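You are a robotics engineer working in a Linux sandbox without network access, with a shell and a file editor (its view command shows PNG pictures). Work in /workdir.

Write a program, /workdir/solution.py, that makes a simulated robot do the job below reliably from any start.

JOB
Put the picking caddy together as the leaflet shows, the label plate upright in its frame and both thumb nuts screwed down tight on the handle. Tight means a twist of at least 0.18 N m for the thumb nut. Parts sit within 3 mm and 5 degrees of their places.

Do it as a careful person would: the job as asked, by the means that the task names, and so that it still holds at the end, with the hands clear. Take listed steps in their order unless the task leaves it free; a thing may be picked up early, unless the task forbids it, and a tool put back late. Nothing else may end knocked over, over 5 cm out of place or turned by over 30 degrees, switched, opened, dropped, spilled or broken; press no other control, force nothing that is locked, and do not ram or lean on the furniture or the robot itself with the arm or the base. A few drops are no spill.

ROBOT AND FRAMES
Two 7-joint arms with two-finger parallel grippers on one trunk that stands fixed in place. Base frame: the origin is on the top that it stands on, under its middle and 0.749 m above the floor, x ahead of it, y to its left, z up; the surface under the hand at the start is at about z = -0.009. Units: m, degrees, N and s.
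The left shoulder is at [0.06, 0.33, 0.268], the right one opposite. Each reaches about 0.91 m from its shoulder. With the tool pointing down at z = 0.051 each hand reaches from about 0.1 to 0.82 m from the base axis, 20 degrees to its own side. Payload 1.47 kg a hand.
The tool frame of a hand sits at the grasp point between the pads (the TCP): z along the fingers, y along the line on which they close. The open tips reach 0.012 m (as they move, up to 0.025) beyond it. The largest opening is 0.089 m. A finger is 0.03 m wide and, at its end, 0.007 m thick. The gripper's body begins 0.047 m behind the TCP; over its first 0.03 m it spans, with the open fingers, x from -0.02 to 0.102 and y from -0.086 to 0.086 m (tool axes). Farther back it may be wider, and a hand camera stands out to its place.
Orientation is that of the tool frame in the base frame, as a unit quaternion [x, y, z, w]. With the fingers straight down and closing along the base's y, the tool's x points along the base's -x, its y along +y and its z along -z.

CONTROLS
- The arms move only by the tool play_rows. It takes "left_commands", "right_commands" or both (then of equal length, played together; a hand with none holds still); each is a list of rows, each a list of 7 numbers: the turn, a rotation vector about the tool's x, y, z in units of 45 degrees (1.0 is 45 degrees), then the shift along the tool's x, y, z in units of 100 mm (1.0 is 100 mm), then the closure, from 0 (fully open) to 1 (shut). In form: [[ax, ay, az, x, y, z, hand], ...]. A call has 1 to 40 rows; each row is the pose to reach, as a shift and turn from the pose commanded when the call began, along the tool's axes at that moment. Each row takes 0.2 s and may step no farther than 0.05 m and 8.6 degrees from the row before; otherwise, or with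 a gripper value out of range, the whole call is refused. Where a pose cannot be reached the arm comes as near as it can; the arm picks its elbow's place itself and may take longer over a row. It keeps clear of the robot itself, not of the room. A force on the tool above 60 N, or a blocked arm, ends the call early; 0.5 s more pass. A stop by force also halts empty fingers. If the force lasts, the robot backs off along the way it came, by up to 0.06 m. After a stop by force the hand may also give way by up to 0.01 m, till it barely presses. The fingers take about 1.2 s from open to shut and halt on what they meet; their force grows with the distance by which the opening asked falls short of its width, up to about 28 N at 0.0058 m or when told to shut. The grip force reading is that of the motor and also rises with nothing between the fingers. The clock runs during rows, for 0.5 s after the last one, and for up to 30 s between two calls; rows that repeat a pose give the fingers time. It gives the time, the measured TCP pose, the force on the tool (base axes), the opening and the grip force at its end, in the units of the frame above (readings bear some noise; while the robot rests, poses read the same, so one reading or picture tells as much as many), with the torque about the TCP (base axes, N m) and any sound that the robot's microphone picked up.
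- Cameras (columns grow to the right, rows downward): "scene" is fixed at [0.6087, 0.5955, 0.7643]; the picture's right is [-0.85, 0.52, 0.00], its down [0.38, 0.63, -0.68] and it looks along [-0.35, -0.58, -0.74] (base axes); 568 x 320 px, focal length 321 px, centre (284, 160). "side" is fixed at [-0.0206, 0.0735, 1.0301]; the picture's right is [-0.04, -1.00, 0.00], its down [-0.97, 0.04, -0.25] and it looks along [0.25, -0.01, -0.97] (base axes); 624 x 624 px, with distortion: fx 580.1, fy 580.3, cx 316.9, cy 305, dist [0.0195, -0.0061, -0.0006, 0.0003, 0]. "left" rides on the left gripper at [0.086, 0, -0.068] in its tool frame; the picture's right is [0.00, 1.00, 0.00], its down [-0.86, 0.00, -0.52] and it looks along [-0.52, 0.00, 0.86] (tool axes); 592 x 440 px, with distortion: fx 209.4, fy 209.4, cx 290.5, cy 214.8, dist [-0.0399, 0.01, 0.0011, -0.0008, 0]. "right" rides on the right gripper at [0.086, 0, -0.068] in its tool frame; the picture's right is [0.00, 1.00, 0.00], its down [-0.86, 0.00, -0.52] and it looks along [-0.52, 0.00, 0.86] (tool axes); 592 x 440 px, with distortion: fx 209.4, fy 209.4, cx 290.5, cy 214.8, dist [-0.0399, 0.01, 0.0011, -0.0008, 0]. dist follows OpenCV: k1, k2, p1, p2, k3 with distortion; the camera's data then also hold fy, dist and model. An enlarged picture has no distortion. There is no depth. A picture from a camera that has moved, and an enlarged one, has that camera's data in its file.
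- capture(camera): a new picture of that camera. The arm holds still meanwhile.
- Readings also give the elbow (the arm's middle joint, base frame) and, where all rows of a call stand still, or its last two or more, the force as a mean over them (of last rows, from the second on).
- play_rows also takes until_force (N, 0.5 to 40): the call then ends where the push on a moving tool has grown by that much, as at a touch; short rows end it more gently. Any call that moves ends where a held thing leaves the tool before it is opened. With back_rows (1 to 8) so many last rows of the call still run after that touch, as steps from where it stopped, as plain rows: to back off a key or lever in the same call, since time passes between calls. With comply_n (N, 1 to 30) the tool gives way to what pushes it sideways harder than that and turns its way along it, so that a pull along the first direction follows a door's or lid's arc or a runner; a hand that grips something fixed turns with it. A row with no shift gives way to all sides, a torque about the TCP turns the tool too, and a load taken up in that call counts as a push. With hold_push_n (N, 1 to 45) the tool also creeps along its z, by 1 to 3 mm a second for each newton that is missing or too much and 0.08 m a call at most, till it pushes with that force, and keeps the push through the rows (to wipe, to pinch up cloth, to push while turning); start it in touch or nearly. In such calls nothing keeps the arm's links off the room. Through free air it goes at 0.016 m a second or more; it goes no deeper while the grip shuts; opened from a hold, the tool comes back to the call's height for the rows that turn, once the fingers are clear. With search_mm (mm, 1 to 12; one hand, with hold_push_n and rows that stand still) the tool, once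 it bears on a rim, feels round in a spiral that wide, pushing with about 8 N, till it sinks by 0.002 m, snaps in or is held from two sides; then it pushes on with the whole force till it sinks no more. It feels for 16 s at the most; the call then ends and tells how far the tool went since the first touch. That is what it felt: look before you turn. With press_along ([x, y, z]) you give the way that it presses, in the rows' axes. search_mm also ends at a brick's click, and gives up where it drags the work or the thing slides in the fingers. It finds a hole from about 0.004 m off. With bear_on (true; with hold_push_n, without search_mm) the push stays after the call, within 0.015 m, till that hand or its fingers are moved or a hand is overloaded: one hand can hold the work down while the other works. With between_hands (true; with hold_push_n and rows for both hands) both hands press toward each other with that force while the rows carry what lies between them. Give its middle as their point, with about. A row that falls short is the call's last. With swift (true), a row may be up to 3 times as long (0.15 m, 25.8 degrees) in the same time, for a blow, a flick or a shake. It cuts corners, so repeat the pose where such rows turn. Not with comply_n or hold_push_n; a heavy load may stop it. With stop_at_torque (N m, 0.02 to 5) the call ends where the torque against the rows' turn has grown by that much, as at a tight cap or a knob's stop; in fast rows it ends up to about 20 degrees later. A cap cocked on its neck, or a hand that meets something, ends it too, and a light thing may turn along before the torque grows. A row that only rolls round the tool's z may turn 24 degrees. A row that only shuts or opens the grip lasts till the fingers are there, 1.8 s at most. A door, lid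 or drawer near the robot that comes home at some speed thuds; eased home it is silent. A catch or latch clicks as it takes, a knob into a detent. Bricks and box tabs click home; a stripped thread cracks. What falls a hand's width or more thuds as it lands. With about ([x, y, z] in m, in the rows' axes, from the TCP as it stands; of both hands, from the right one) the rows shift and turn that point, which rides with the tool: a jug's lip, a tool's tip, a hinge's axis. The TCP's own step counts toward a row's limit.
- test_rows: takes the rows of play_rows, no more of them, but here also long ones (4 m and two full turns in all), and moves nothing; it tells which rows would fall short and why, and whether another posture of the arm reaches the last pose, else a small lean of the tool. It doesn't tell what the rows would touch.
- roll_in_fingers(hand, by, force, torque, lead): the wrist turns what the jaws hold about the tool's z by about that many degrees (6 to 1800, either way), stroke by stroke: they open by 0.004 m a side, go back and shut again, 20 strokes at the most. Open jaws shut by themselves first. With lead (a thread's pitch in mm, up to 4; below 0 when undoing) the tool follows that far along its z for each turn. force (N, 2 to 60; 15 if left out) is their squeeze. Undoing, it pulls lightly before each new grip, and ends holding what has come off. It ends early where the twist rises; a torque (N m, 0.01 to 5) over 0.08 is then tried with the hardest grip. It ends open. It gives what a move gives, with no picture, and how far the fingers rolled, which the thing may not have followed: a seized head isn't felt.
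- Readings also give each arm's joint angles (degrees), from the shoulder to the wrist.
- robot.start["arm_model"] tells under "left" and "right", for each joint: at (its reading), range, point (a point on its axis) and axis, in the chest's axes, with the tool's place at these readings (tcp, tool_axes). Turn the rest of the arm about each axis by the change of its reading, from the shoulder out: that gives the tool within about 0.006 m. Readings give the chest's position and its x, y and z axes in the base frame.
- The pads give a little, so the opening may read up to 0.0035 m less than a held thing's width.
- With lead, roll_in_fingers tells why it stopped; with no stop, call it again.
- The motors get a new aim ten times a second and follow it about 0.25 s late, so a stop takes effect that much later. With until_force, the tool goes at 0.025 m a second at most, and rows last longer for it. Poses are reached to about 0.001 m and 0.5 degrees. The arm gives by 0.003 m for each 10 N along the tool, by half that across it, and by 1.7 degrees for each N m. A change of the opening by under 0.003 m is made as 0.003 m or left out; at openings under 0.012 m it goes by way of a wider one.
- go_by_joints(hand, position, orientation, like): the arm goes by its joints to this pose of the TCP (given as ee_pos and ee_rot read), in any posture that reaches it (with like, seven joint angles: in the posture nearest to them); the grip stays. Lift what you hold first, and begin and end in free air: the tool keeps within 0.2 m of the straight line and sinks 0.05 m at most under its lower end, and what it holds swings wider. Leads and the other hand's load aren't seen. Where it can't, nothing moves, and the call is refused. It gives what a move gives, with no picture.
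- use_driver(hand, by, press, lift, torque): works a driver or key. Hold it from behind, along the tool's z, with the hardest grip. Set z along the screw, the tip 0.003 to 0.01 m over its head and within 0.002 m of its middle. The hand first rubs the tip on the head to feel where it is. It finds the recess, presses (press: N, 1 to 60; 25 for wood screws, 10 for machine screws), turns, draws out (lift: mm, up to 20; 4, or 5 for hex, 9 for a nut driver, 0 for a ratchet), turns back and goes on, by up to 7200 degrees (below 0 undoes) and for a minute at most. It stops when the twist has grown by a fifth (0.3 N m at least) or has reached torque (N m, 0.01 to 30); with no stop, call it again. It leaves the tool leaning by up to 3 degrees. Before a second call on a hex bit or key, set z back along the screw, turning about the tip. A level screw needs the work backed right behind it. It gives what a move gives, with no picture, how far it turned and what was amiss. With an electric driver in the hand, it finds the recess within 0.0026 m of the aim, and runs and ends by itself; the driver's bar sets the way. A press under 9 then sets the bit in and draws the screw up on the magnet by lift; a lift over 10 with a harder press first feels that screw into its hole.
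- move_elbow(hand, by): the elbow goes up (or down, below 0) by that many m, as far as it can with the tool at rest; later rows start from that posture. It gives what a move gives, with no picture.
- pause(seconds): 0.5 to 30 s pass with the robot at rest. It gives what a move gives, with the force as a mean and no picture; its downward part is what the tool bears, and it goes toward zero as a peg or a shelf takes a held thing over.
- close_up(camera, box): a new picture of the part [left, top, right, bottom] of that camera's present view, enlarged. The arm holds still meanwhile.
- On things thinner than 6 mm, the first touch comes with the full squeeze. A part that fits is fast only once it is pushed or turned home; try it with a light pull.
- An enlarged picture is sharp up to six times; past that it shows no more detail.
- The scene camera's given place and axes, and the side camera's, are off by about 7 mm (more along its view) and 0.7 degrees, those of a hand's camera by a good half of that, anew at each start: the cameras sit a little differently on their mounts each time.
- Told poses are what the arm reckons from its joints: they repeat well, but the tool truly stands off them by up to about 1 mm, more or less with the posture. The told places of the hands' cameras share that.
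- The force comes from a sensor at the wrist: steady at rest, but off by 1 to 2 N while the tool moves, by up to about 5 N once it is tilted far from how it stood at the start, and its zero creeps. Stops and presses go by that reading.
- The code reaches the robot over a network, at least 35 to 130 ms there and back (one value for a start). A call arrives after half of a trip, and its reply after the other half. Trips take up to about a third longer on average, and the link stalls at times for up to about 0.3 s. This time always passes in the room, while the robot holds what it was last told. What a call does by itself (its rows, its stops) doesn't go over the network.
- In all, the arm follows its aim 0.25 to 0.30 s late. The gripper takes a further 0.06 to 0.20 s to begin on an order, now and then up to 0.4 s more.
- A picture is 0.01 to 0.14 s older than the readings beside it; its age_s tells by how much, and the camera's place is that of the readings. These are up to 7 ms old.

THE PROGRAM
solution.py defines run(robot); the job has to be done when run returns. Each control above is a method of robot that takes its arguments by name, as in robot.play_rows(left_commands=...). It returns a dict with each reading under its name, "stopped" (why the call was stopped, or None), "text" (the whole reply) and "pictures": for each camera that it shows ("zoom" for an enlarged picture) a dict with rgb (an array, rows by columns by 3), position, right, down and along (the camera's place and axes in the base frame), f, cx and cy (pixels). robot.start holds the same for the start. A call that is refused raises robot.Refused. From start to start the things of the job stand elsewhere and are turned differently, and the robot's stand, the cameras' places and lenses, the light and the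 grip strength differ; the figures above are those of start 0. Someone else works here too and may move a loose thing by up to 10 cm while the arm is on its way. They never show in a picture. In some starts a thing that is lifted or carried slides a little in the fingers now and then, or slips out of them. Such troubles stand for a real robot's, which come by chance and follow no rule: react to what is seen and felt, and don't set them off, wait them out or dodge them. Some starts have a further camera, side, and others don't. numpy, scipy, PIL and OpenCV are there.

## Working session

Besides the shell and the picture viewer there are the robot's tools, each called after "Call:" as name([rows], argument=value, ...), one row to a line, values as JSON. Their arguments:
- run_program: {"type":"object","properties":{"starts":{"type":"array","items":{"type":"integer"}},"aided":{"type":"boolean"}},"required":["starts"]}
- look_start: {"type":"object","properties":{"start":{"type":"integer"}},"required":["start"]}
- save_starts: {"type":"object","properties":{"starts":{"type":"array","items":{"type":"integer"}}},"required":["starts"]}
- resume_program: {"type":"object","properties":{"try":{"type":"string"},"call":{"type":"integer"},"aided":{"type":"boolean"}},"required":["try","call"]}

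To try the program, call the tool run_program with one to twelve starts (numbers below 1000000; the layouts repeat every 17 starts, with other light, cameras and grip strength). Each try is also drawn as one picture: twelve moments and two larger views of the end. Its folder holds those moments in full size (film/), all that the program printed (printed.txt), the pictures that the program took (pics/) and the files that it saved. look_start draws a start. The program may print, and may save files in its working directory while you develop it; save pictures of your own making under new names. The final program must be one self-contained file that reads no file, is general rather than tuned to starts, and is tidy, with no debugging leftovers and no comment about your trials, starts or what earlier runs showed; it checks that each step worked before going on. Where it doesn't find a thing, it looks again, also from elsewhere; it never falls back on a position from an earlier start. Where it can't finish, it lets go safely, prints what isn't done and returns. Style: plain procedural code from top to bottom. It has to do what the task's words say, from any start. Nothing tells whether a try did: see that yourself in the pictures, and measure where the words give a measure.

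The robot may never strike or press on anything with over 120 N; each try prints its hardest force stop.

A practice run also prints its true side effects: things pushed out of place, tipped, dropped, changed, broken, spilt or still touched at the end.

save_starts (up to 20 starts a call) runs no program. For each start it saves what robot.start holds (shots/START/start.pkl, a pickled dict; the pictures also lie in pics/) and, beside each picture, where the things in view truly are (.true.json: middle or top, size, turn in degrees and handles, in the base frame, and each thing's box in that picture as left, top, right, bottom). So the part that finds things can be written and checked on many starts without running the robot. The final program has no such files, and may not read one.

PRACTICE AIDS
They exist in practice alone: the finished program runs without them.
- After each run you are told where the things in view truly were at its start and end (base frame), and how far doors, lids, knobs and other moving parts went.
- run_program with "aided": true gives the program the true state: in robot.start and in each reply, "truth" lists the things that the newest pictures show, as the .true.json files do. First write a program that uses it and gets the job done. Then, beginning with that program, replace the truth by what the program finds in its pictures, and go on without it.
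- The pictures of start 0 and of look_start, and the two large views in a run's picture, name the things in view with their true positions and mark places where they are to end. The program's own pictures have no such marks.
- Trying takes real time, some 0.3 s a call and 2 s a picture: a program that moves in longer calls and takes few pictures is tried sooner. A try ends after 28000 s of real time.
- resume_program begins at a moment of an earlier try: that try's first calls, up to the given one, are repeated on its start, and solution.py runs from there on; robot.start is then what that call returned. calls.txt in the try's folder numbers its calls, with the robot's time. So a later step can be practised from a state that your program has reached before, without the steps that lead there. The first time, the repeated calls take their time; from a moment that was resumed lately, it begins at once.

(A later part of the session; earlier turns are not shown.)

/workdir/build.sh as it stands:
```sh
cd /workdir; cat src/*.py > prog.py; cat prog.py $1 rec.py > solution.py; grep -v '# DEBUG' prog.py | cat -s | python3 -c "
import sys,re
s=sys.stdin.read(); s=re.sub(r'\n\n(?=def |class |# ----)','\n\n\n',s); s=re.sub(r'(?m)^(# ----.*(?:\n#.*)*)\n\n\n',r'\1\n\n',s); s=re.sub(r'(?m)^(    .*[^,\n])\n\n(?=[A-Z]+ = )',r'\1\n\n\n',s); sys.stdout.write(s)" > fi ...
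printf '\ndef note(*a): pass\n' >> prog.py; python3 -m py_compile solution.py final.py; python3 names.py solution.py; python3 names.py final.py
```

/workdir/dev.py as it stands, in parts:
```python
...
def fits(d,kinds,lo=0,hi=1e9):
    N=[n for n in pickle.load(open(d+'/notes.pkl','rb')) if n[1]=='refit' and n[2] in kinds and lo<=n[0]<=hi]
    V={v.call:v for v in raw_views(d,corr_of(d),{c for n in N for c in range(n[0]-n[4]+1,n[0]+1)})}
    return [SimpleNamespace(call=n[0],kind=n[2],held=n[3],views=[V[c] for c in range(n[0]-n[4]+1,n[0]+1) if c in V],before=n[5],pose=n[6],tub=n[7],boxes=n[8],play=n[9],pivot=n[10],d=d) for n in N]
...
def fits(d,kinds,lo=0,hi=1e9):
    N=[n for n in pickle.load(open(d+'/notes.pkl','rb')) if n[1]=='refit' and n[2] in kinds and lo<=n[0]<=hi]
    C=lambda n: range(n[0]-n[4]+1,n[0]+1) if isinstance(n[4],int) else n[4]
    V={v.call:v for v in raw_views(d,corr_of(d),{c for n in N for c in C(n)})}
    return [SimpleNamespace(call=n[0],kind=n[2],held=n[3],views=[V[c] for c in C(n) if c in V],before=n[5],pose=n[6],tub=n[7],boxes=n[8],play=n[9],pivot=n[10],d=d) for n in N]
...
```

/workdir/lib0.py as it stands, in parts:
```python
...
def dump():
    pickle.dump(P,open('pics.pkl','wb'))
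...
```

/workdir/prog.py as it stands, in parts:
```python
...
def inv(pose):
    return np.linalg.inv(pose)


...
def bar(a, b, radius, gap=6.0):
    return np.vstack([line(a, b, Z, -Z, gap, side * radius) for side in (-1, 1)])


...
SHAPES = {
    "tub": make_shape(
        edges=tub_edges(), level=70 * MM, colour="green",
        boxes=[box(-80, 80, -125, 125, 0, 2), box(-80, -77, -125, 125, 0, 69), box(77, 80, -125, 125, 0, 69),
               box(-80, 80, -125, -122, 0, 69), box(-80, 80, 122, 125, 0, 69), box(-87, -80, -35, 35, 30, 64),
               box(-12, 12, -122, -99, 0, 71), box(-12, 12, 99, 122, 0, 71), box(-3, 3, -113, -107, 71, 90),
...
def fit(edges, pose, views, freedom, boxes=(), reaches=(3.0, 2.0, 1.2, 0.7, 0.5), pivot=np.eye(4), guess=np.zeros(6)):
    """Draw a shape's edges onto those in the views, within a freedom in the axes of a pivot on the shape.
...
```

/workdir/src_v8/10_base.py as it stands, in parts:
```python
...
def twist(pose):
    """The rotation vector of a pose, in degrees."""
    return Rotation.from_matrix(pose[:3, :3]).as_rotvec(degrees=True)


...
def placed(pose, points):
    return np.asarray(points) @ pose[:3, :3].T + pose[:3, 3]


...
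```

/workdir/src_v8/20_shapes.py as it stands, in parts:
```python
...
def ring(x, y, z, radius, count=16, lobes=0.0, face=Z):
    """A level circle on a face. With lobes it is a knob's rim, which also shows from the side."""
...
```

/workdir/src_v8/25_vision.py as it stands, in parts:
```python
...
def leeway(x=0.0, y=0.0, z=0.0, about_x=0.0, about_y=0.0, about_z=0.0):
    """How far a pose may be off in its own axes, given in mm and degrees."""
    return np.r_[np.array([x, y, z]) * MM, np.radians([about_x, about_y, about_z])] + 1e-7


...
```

Call:
resume_program(try="033_start70", call=425, aided=true)

```text
start 70: the program ran to its end; ended at 766 s after 3 calls; force stops 0; side effects: caddy nut1 is still touched; picture: runs/036_start70/film.png
truly, at the start (base frame, m): long partition middle [0.406, 0.0, 0.029], turned -96.0 degrees; short divider middle [0.431, 0.621, 0.028], turned -6.0 degrees; short divider middle [0.425, 0.571, 0.028], turned -6.0 degrees; short divider middle [0.42, 0.522, 0.028], turned -6.0 degrees; short divider middle [0.415, 0.472, 0.028], turned -6.0 degrees; label plate middle [0.311, 0.538, 0.021], turned -96.0 degrees; carry handle middle [0.195, -0.114, 0.023], turned 21.0 degrees; thumb nut middle [0.488, 0.043, -0.001], turned 23.0 degrees; thumb nut middle [0.583, 0.007, -0.001], turned -76.0 degrees; caddy tub middle [0.331, 0.285, 0.036], turned -96.0 degrees; leaflet middle [0.614, 0.359, 0.124], turned -98.0 degrees
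truly, at the end (base frame, m): long partition middle [0.334, 0.285, 0.028], turned -96.0 degrees; short divider middle [0.299, 0.331, 0.027], turned -6.0 degrees; short divider middle [0.377, 0.323, 0.027], turned -6.0 degrees; short divider middle [0.291, 0.247, 0.027], turned -5.0 degrees; short divider middle [0.369, 0.239, 0.027], turned -5.0 degrees; label plate middle [0.252, 0.294, 0.05], turned 84.0 degrees; carry handle middle [0.335, 0.285, 0.095], turned 84.0 degrees; thumb nut middle [0.35, 0.394, 0.089], turned 129.0 degrees; thumb nut middle [0.323, 0.175, 0.077], turned -117.0 degrees; caddy tub middle [0.331, 0.285, 0.036], turned -96.0 degrees; leaflet middle [0.614, 0.359, 0.124], turned -98.0 degrees
clock: 766.0
left_ee_pos: [0.3512, 0.3944, 0.1074]
left_ee_rot: [0.86, 0.51, -0.001, 0.001]
left_force: [-0.3, -0.2, 0.6]
left_ft_torque: [0.03, -0.07, -0.01]
left_width: 0.0265
left_grip_force: 27.8
left_joint angles: [9.0, -24.1, -23.3, 160.5, -13.6, 42.7, 59.0]
left_elbow: [-0.0111, 0.3619, 0.5548]
right_ee_pos: [0.1893, -0.6871, 0.3205]
right_ee_rot: [0.819, -0.574, 0.0, 0.001]
right_force: [0.1, 0.6, 0.9]
right_ft_torque: [-0.09, 0.02, 0.0]
right_width: 0.0887
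right_grip_force: 0.0
right_joint angles: [-30.9, -23.6, -32.0, 121.0, -12.6, 79.5, 11.7]
right_elbow: [-0.02, -0.3149, 0.554]
left joints allow a turn about the tool's z of: [270.0, -170.0]
chest position: [-0.0001, 0.0, 0.268]
chest axes: [[1.0, 0.0, 0.0], [0.0, 1.0, 0.0], [0.0, 0.0, 1.0]]
stopped in row 13 (left hand): the force on the tool changed by as much as was asked; the commanded pose now lies on the row's line, as far along as the tool got
{'name': 'carry handle', 'centre': [0.335, 0.285, 0.095], 'size': [0.248, 0.026, 0.064], 'yaw': 84.0, 'tilt': 0, 'foot_top_z': [0.063, 0.127]}
{'name': 'thumb nut', 'centre': [0.35, 0.394, 0.089], 'size': [0.029, 0.029, 0.016], 'yaw': 129.0, 'tilt': 0, 'foot_top_z': [0.081, 0.097]}
{'name': 'thumb nut', 'centre': [0.323, 0.175, 0.077], 'size': [0.029, 0.029, 0.016], 'yaw': -117.0, 'tilt': 0, 'foot_top_z': [0.069, 0.085]}
{'name': 'caddy tub', 'centre': [0.331, 0.285, 0.036], 'size': [0.25, 0.168, 0.09], 'yaw': -96.0, 'tilt': 0, 'foot_top_z': [-0.009, 0.081]}
```

```bash
cd /workdir && sed -n 60,80p dev.py; ls -d runs/0[23]*_start* | sed 's/runs\///' | awk -F_ '{a[$1]=a[$1]" "substr($2,6)} END{for(k in a) print k":"a[k]}' | sort; cat t31.py | head -30
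```

```text
        if n[2] in kinds: out.append(SimpleNamespace(call=n[0],kind=n[2],hand=n[3],views=[V[c] for c in range(n[0]-n[4]+1,n[0]+1) if c in V],before=n[5],pose=n[6],tub=n[7],boxes=n[8],prev=N[k-1][2],d=d))
    return out
def fits(d,kinds,lo=0,hi=1e9):
    N=[n for n in pickle.load(open(d+'/notes.pkl','rb')) if n[1]=='refit' and n[2] in kinds and lo<=n[0]<=hi]
    V={v.call:v for v in raw_views(d,corr_of(d),{c for n in N for c in range(n[0]-n[4]+1,n[0]+1)})}
    return [SimpleNamespace(call=n[0],kind=n[2],held=n[3],views=[V[c] for c in range(n[0]-n[4]+1,n[0]+1) if c in V],before=n[5],pose=n[6],tub=n[7],boxes=n[8],play=n[9],pivot=n[10],d=d) for n in N]
def grid(ims,cols,name='pics/m.png'):
    h=max(i.shape[0] for i in ims); w=max(i.shape[1] for i in ims); ims=[np.pad(i,((0,h-i.shape[0]),(0,w-i.shape[1]),(0,0))) for i in ims]
    ims+=[0*ims[0]]*(-len(ims)%cols); Image.fromarray(np.vstack([np.hstack(ims[k:k+cols]) for k in range(0,len(ims),cols)])).save(name)
def fits(d,kinds,lo=0,hi=1e9):
    N=[n for n in pickle.load(open(d+'/notes.pkl','rb')) if n[1]=='refit' and n[2] in kinds and lo<=n[0]<=hi]
    C=lambda n: range(n[0]-n[4]+1,n[0]+1) if isinstance(n[4],int) else n[4]
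    V={v.call:v for v in raw_views(d,corr_of(d),{c for n in N for c in C(n)})}
    return [SimpleNamespace(call=n[0],kind=n[2],held=n[3],views=[V[c] for c in C(n) if c in V],before=n[5],pose=n[6],tub=n[7],boxes=n[8],play=n[9],pivot=n[10],d=d) for n in N]
def job_from_truth(s,seated=('partition','divider','label','handle')):
    T=truth(s); start=pickle.load(open('/workdir/shots/%d/start.pkl'%(s%17),'rb'))
    if T['tub'][0][0,0]<0: T['tub'][0]=T['tub'][0]@turn(z=180)
    job=SimpleNamespace(reading=start,parked=set(),fixtures=list(STAND),table=T['handle'][0][2,3],held=None,things=[SimpleNamespace(kind=k,shape=SHAPES[k],pose=p,lost=False,hand=None,seated=False,measured=True,tried=[],missed=[]) for k in T for p in T[k]])
    job.tub=[t for t in job.things if t.kind=='tub'][0]; job.fixtures+=moved(shift(z=job.table),[box(-999,999,-999,999,-99,-2)])
    for t in job.things:
        if t.shape.foot:
020: 20 22 23 25 26 27 28 29 30 31 32 9
021: 25 26 28 42 43 9
022: 25 33 34 35 36 37 38 39 40 41 42 44
023: 33
024: 11 12 13 14 15 3 4 5 6 7
025: 45 46 47 48 49 50 51 52 53 54 55 56
026: 57 58 59 60 61 62 63 64 65 66 67 68
027: 0 1 10 14 16 2 5 6 8
028: 11 12 13 14 15 3 4 7 8 9
029: 3
030: 7
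031: 8
032: 0 1 10 16 2 5 6 8
033: 69 70 71 72 73 74 75 76 77 78 79 80
034: 70
035: 70
036: 70
from dev import *
d,lo,hi=sys.argv[1],int(sys.argv[2]),int(sys.argv[3])
start,log=load('runs/'+d); last=None
for n,(name,a,r) in enumerate(log,1):
    if lo<=n<=hi:
        h='left' if 'left_commands' in a or a.get('hand')=='left' else 'right'
        if isinstance(r,str): print(n,name,'REFUSED',r[:100])
        elif name=='test_rows':
            t=(h,len(a[h+'_commands']),r['text'][:170].replace('\n',' ').replace('hand would fall short','').replace('the arm would meet','meet'))
            if t!=last: print(n,'  test',*t)
            last=t
        elif 'left_ee_pos' in r and name not in('close_up','capture'): p=tool(SimpleNamespace(reading=r),h); print(n,name,h,p[:3,3].round(3),to_polar(h,p).round(2),r[h+'_joint angles'],np.round(r[h+'_elbow'],2),r['stopped'] and r['stopped'][:60])
```

```bash
cd /workdir && cat > u4.py <<'E'
import os; os.environ['OMP_NUM_THREADS']='1'
from dev import *
from multiprocessing import Pool
cv2.setNumThreads(1)
def multi(edges,start,views,freedom,boxes,tries,pivot=np.eye(4)):
    chance,guess,fs=np.random.default_rng(0),np.zeros(6),[]
    while len(fs)<tries:
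        fs.append(fit(edges,start,views,freedom,boxes,pivot=pivot,guess=guess))
        pose,s=max(fs,key=lambda r:r[1])
        guess,step=chance.uniform(-freedom,freedom),inv(start@pivot)@pose@pivot
        if len(fs)>=20: guess=np.choose(chance.integers(3,size=6),[guess,np.r_[step[:3,3],np.radians(twist(step))],0])
    return pose,s
def stud(y): return np.vstack([ring(0,y,89.8,2.0,12),bar((0,y,79),(0,y,89),2.95,0.7)])
def one(d):
    try: F=fits(d,('tub','nut'))
    except Exception as e: return []
    out=[]
    for k,f in enumerate(F):
        if f.kind=='tub' and k+2<len(F) and F[k+1].kind=='nut' and F[k+1].held and F[k+1].call-f.call<3:
            later=[]
            for g in F[k+2:]:
                if g.kind!='nut' or g.held: break
                p=placed(inv(f.pose),g.pose[:3,3])
                if abs(p[0])>6e-3 or abs(abs(p[1])-.11)>6e-3 or p[2]<0.07: break
                later.append(g.pose[:3,3])
            if len(later)<3: continue
            ref=np.median(later,0); y=110*np.sign(placed(inv(f.pose),ref)[1])
            err=lambda P:(placed(inv(P),ref)[:2]*1e3-[0,y])
            t=time.time(); A,sa=multi(SHAPES['tub'].edges,f.before,f.views,leeway(3,3,0,0,0,0.7),f.boxes,30); t=time.time()-t
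            B,sb=multi(stud(y),f.pose,f.views+F[k+1].views,leeway(3,3),f.boxes,12)
            C,sc=multi(np.vstack([SHAPES['tub'].edges,stud(110)[12:],stud(-110)[12:]]),f.before,f.views,leeway(3,3,0,0,0,0.7),f.boxes,30)
            out.append((d,f.call,err(f.pose),err(A),err(B),err(C),sa,sb,sc,t))
    return out
if __name__=='__main__':
    ds=sorted(glob.glob('runs/025_*')+glob.glob('runs/026_*')+glob.glob('runs/022_*')+glob.glob('runs/024_*')+glob.glob('runs/032_*'))
    R=sum(Pool(2).map(one,ds),[]); pickle.dump(R,open('/tmp/u4.pkl','wb'))
    print(len(R),'time',np.mean([r[-1] for r in R]))
    for k,n in zip((2,3,4,5),('rec','30','stud','both')):
        e=np.array([np.linalg.norm(r[k]) for r in R]); print(n,np.percentile(e,[50,90,97,100]).round(2))
    for k,n in zip((2,3,5),('rec','30','both')):
        e=np.array([np.linalg.norm(r[k]-r[4]) for r in R]); print(n,'vs stud',np.percentile(e,[50,90,97,100]).round(2))
    print('supports',[np.percentile([r[k] for r in R],[0,10,50]).round(2) for k in (6,7,8)])
    for r in R:
        if max(np.linalg.norm(r[k]) for k in (2,3,4,5))>1.2: print(r[0],r[1],*[r[k].round(1) for k in (2,3,4,5)],np.round(r[6:9],2))
E
python3 u4.py
```

```text
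99 time 1.1430862985476098
rec [0.99 2.19 3.16 4.13]
30 [1.15 1.89 2.81 3.55]
stud [1.05 1.87 2.22 2.7 ]
both [1.1  1.88 2.28 2.67]
rec vs stud [0.15 2.37 3.   3.92]
30 vs stud [0.12 1.33 2.5  2.73]
both vs stud [0.08 0.58 2.08 2.38]
supports [array([0.46, 0.53, 0.67]), array([0.49, 0.68, 0.81]), array([0.41, 0.6 , 0.7 ])]
runs/022_start33 329 [-1.6  0.3] [-1.6  0.3] [0.1 0.1] [-1.7 -0.6] [0.71 0.68 0.69]
runs/022_start33 384 [-1.6 -0.1] [0.6 0.3] [1.3 0.4] [1.3 0.3] [0.53 0.83 0.64]
runs/022_start35 448 [-0.9 -1.7] [ 0.2 -1.6] [-0.8 -1.7] [-0.8 -1.8] [0.5  0.87 0.55]
runs/022_start35 502 [-2.9 -1.1] [-0.9 -1.2] [-1.7  0.5] [-0.9  0.8] [0.73 0.63 0.66]
runs/022_start36 408 [-1.4  2.5] [-1.3  2.5] [-0.4  1.6] [-1.3  2. ] [0.53 0.76 0.59]
runs/022_start36 462 [-2.1  0.4] [0.1 0.4] [0.6 0.3] [0.1 0.2] [0.7  0.61 0.61]
runs/022_start38 426 [ 0.3 -0.7] [ 0.3 -0.7] [ 1.2 -0.7] [ 1.2 -0.7] [0.53 0.77 0.55]
runs/022_start39 421 [-1.3 -1.7] [0.  0.2] [0.1 0.1] [0.1 0.1] [0.88 0.84 0.85]
runs/022_start40 654 [-0.1  1. ] [-1.6  0.9] [-0.6  0.2] [-0.2 -0. ] [0.51 0.73 0.53]
runs/022_start40 718 [ 2.1 -1.9] [ 2.1 -1.8] [ 1.9 -1.9] [ 2.  -1.8] [0.56 0.8  0.64]
runs/022_start44 380 [ 2.1 -0.2] [ 2.1 -0.2] [ 2.3 -0.3] [ 2.2 -0.2] [0.7  0.78 0.74]
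runs/024_start12 867 [-0.3  4.1] [-0.2  1.9] [-0.3  1.9] [-0.2  2. ] [0.64 0.77 0.74]
runs/024_start12 987 [1.2 3. ] [ 2.1 -0.8] [ 2.1 -0.8] [ 2.1 -0.8] [0.7  0.77 0.7 ]
runs/024_start13 886 [-1.4 -1.2] [-1.4 -1.2] [-1.3 -1.2] [-1.4 -1.2] [0.69 0.72 0.67]
runs/024_start13 1057 [-0.4 -1.8] [1.3 0.2] [1.5 0.2] [1.4 0.2] [0.65 0.76 0.65]
runs/024_start15 856 [-0.1 -1.2] [-0.1 -1.2] [ 0.1 -1.1] [-0.  -1.1] [0.65 0.67 0.69]
runs/024_start15 938 [ 1.  -1.4] [ 1.  -1.4] [ 1.1 -1.5] [ 1.  -1.4] [0.65 0.83 0.7 ]
runs/024_start5 1864 [ 0.2 -1.2] [-0.  -3.3] [ 0.7 -1.3] [ 0.2 -1.5] [0.46 0.69 0.41]
runs/025_start45 314 [-1.4 -1. ] [-1.2 -0.9] [-1.3 -0.9] [-1.2 -0.9] [0.78 0.79 0.77]
runs/025_start45 406 [-0.6  0.7] [-0.6  0.7] [1.6 0.8] [1.6 0.8] [0.62 0.86 0.74]
runs/025_start46 448 [-0.9  1.3] [-1.   1.3] [-0.9  1.3] [-1.   1.3] [0.75 0.84 0.79]
runs/025_start46 518 [ 1.1 -0.3] [ 1.4 -0.3] [ 1.5 -0.3] [ 1.4 -0.3] [0.79 0.85 0.82]
runs/025_start47 362 [-0.8 -1.2] [-0.8 -1.2] [-0.8 -1.1] [-0.8 -1.2] [0.86 0.82 0.85]
runs/025_start49 313 [-1.4  0.1] [-1.4  0. ] [-1.4  0.1] [-1.4  0. ] [0.85 0.84 0.85]
runs/025_start49 387 [-0.2  1.9] [ 1.8 -0.4] [ 1.8 -0.4] [ 1.8 -0.3] [0.73 0.78 0.75]
runs/025_start50 315 [-2.2  0.6] [-3.3 -1.3] [-1.7  0.7] [-1.7  0.9] [0.55 0.78 0.66]
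runs/025_start50 407 [-2.1  1.7] [0.5 1.6] [0.4 1.7] [0.4 1.6] [0.55 0.75 0.62]
runs/025_start51 316 [-1.1  0.4] [-1.1  0.4] [-1.1  0.4] [-1.1  0.4] [0.84 0.82 0.82]
runs/025_start51 390 [ 1.1 -0.9] [ 1.1 -1. ] [ 1. -1.] [ 1.1 -1. ] [0.67 0.83 0.73]
runs/025_start52 511 [ 0.8 -1.1] [ 0.8 -1.1] [ 0.8 -1.2] [ 0.8 -1.2] [0.77 0.72 0.74]
runs/025_start53 321 [-3.2  0. ] [-1.2  2.3] [-1.8 -0.3] [-1.8 -0.2] [0.62 0.76 0.65]
runs/025_start53 392 [-1.7  0.7] [0.3 0.9] [1.6 0.9] [0.3 0.5] [0.55 0.74 0.53]
runs/025_start54 470 [1.  0.8] [1.2 0.8] [0.9 0.7] [0.8 0.8] [0.63 0.79 0.72]
runs/025_start55 461 [-0.6  0.3] [1.5 0.3] [1.4 0.2] [1.5 0.3] [0.68 0.85 0.72]
runs/025_start56 339 [-1.7 -0. ] [-1.7 -0.1] [-2.  0.] [-1.9 -0.1] [0.6  0.81 0.64]
runs/026_start57 319 [-0.3  0.4] [2.2 0.2] [-0.5  0.5] [-0.5  0.4] [0.49 0.88 0.59]
runs/026_start58 397 [-1.4  0.1] [-1.4  0.1] [-1.4  0.2] [-1.4  0.1] [0.7  0.83 0.74]
runs/026_start58 531 [-0.4  2.5] [1.4 0.3] [1.5 0.3] [1.5 0.3] [0.75 0.84 0.78]
runs/026_start59 350 [-1.9  0.2] [-0.8  0.2] [-0.9  0.1] [-0.9  0.2] [0.52 0.82 0.63]
runs/026_start59 502 [-0.2 -0.9] [-0.3  1.3] [ 0.4 -1.1] [-0.5  1.1] [0.58 0.82 0.63]
runs/026_start60 756 [ 1.1 -0.1] [ 1.5 -0. ] [ 1.2 -0.1] [ 1.2 -0.1] [0.52 0.78 0.6 ]
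runs/026_start61 448 [ 1.2 -1. ] [ 1.3 -1. ] [ 1.3 -1. ] [ 1.3 -1. ] [0.82 0.8  0.85]
runs/026_start62 450 [-1.9  0.1] [-1.9  0.1] [-1.9  0.1] [-1.8  0.1] [0.74 0.85 0.78]
runs/026_start63 386 [ 1.1 -0.5] [ 1.1 -0.5] [ 1.1 -0.6] [ 1.1 -0.5] [0.53 0.85 0.65]
runs/026_start64 355 [-1.2 -0.3] [-1.2 -0.3] [-1.1 -0.3] [-1.2 -0.4] [0.58 0.81 0.64]
runs/026_start64 432 [-1.3  3.2] [-1.4  1.1] [0.4 1. ] [0.  1.2] [0.59 0.73 0.71]
runs/026_start65 425 [-0.6  0. ] [ 1.7 -0. ] [ 2.2 -0.3] [ 1.7 -0.7] [0.62 0.53 0.56]
runs/026_start67 316 [-1.4  0.7] [-1.4  0.7] [-0.6  0.7] [-1.5 -1.3] [0.69 0.84 0.66]
runs/026_start67 388 [1.4 1.3] [1.4 1.3] [1.4 1.3] [1.4 1.3] [0.68 0.73 0.68]
runs/032_start1 722 [0.3 0.6] [1.6 0.8] [2.1 0.8] [ 1.3 -1.1] [0.66 0.79 0.67]
runs/032_start10 983 [ 1.9 -0.2] [ 1.9 -0.2] [ 1.8 -0.2] [ 1.8 -0.2] [0.71 0.8  0.71]
runs/032_start5 653 [ 0.8 -0.1] [ 1.4 -0.1] [0.7 0. ] [ 0.7 -0.1] [0.55 0.83 0.62]
runs/032_start5 820 [-0.1 -0.9] [ 1.1 -0.8] [ 0.2 -1.1] [ 1.1 -0.8] [0.53 0.56 0.59]
runs/032_start6 864 [-0.6  1. ] [-0.6  1.1] [-0.5  1.2] [-0.5  1.1] [0.58 0.84 0.66]
runs/032_start6 939 [-0.1 -1.8] [-0.1 -1.8] [ 0.2 -2. ] [ 0.2 -1.9] [0.63 0.81 0.66]
runs/032_start8 1239 [-0.5 -0.2] [-1.4 -0.2] [-0.6 -0.3] [-1.4 -2.2] [0.61 0.82 0.66]
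```

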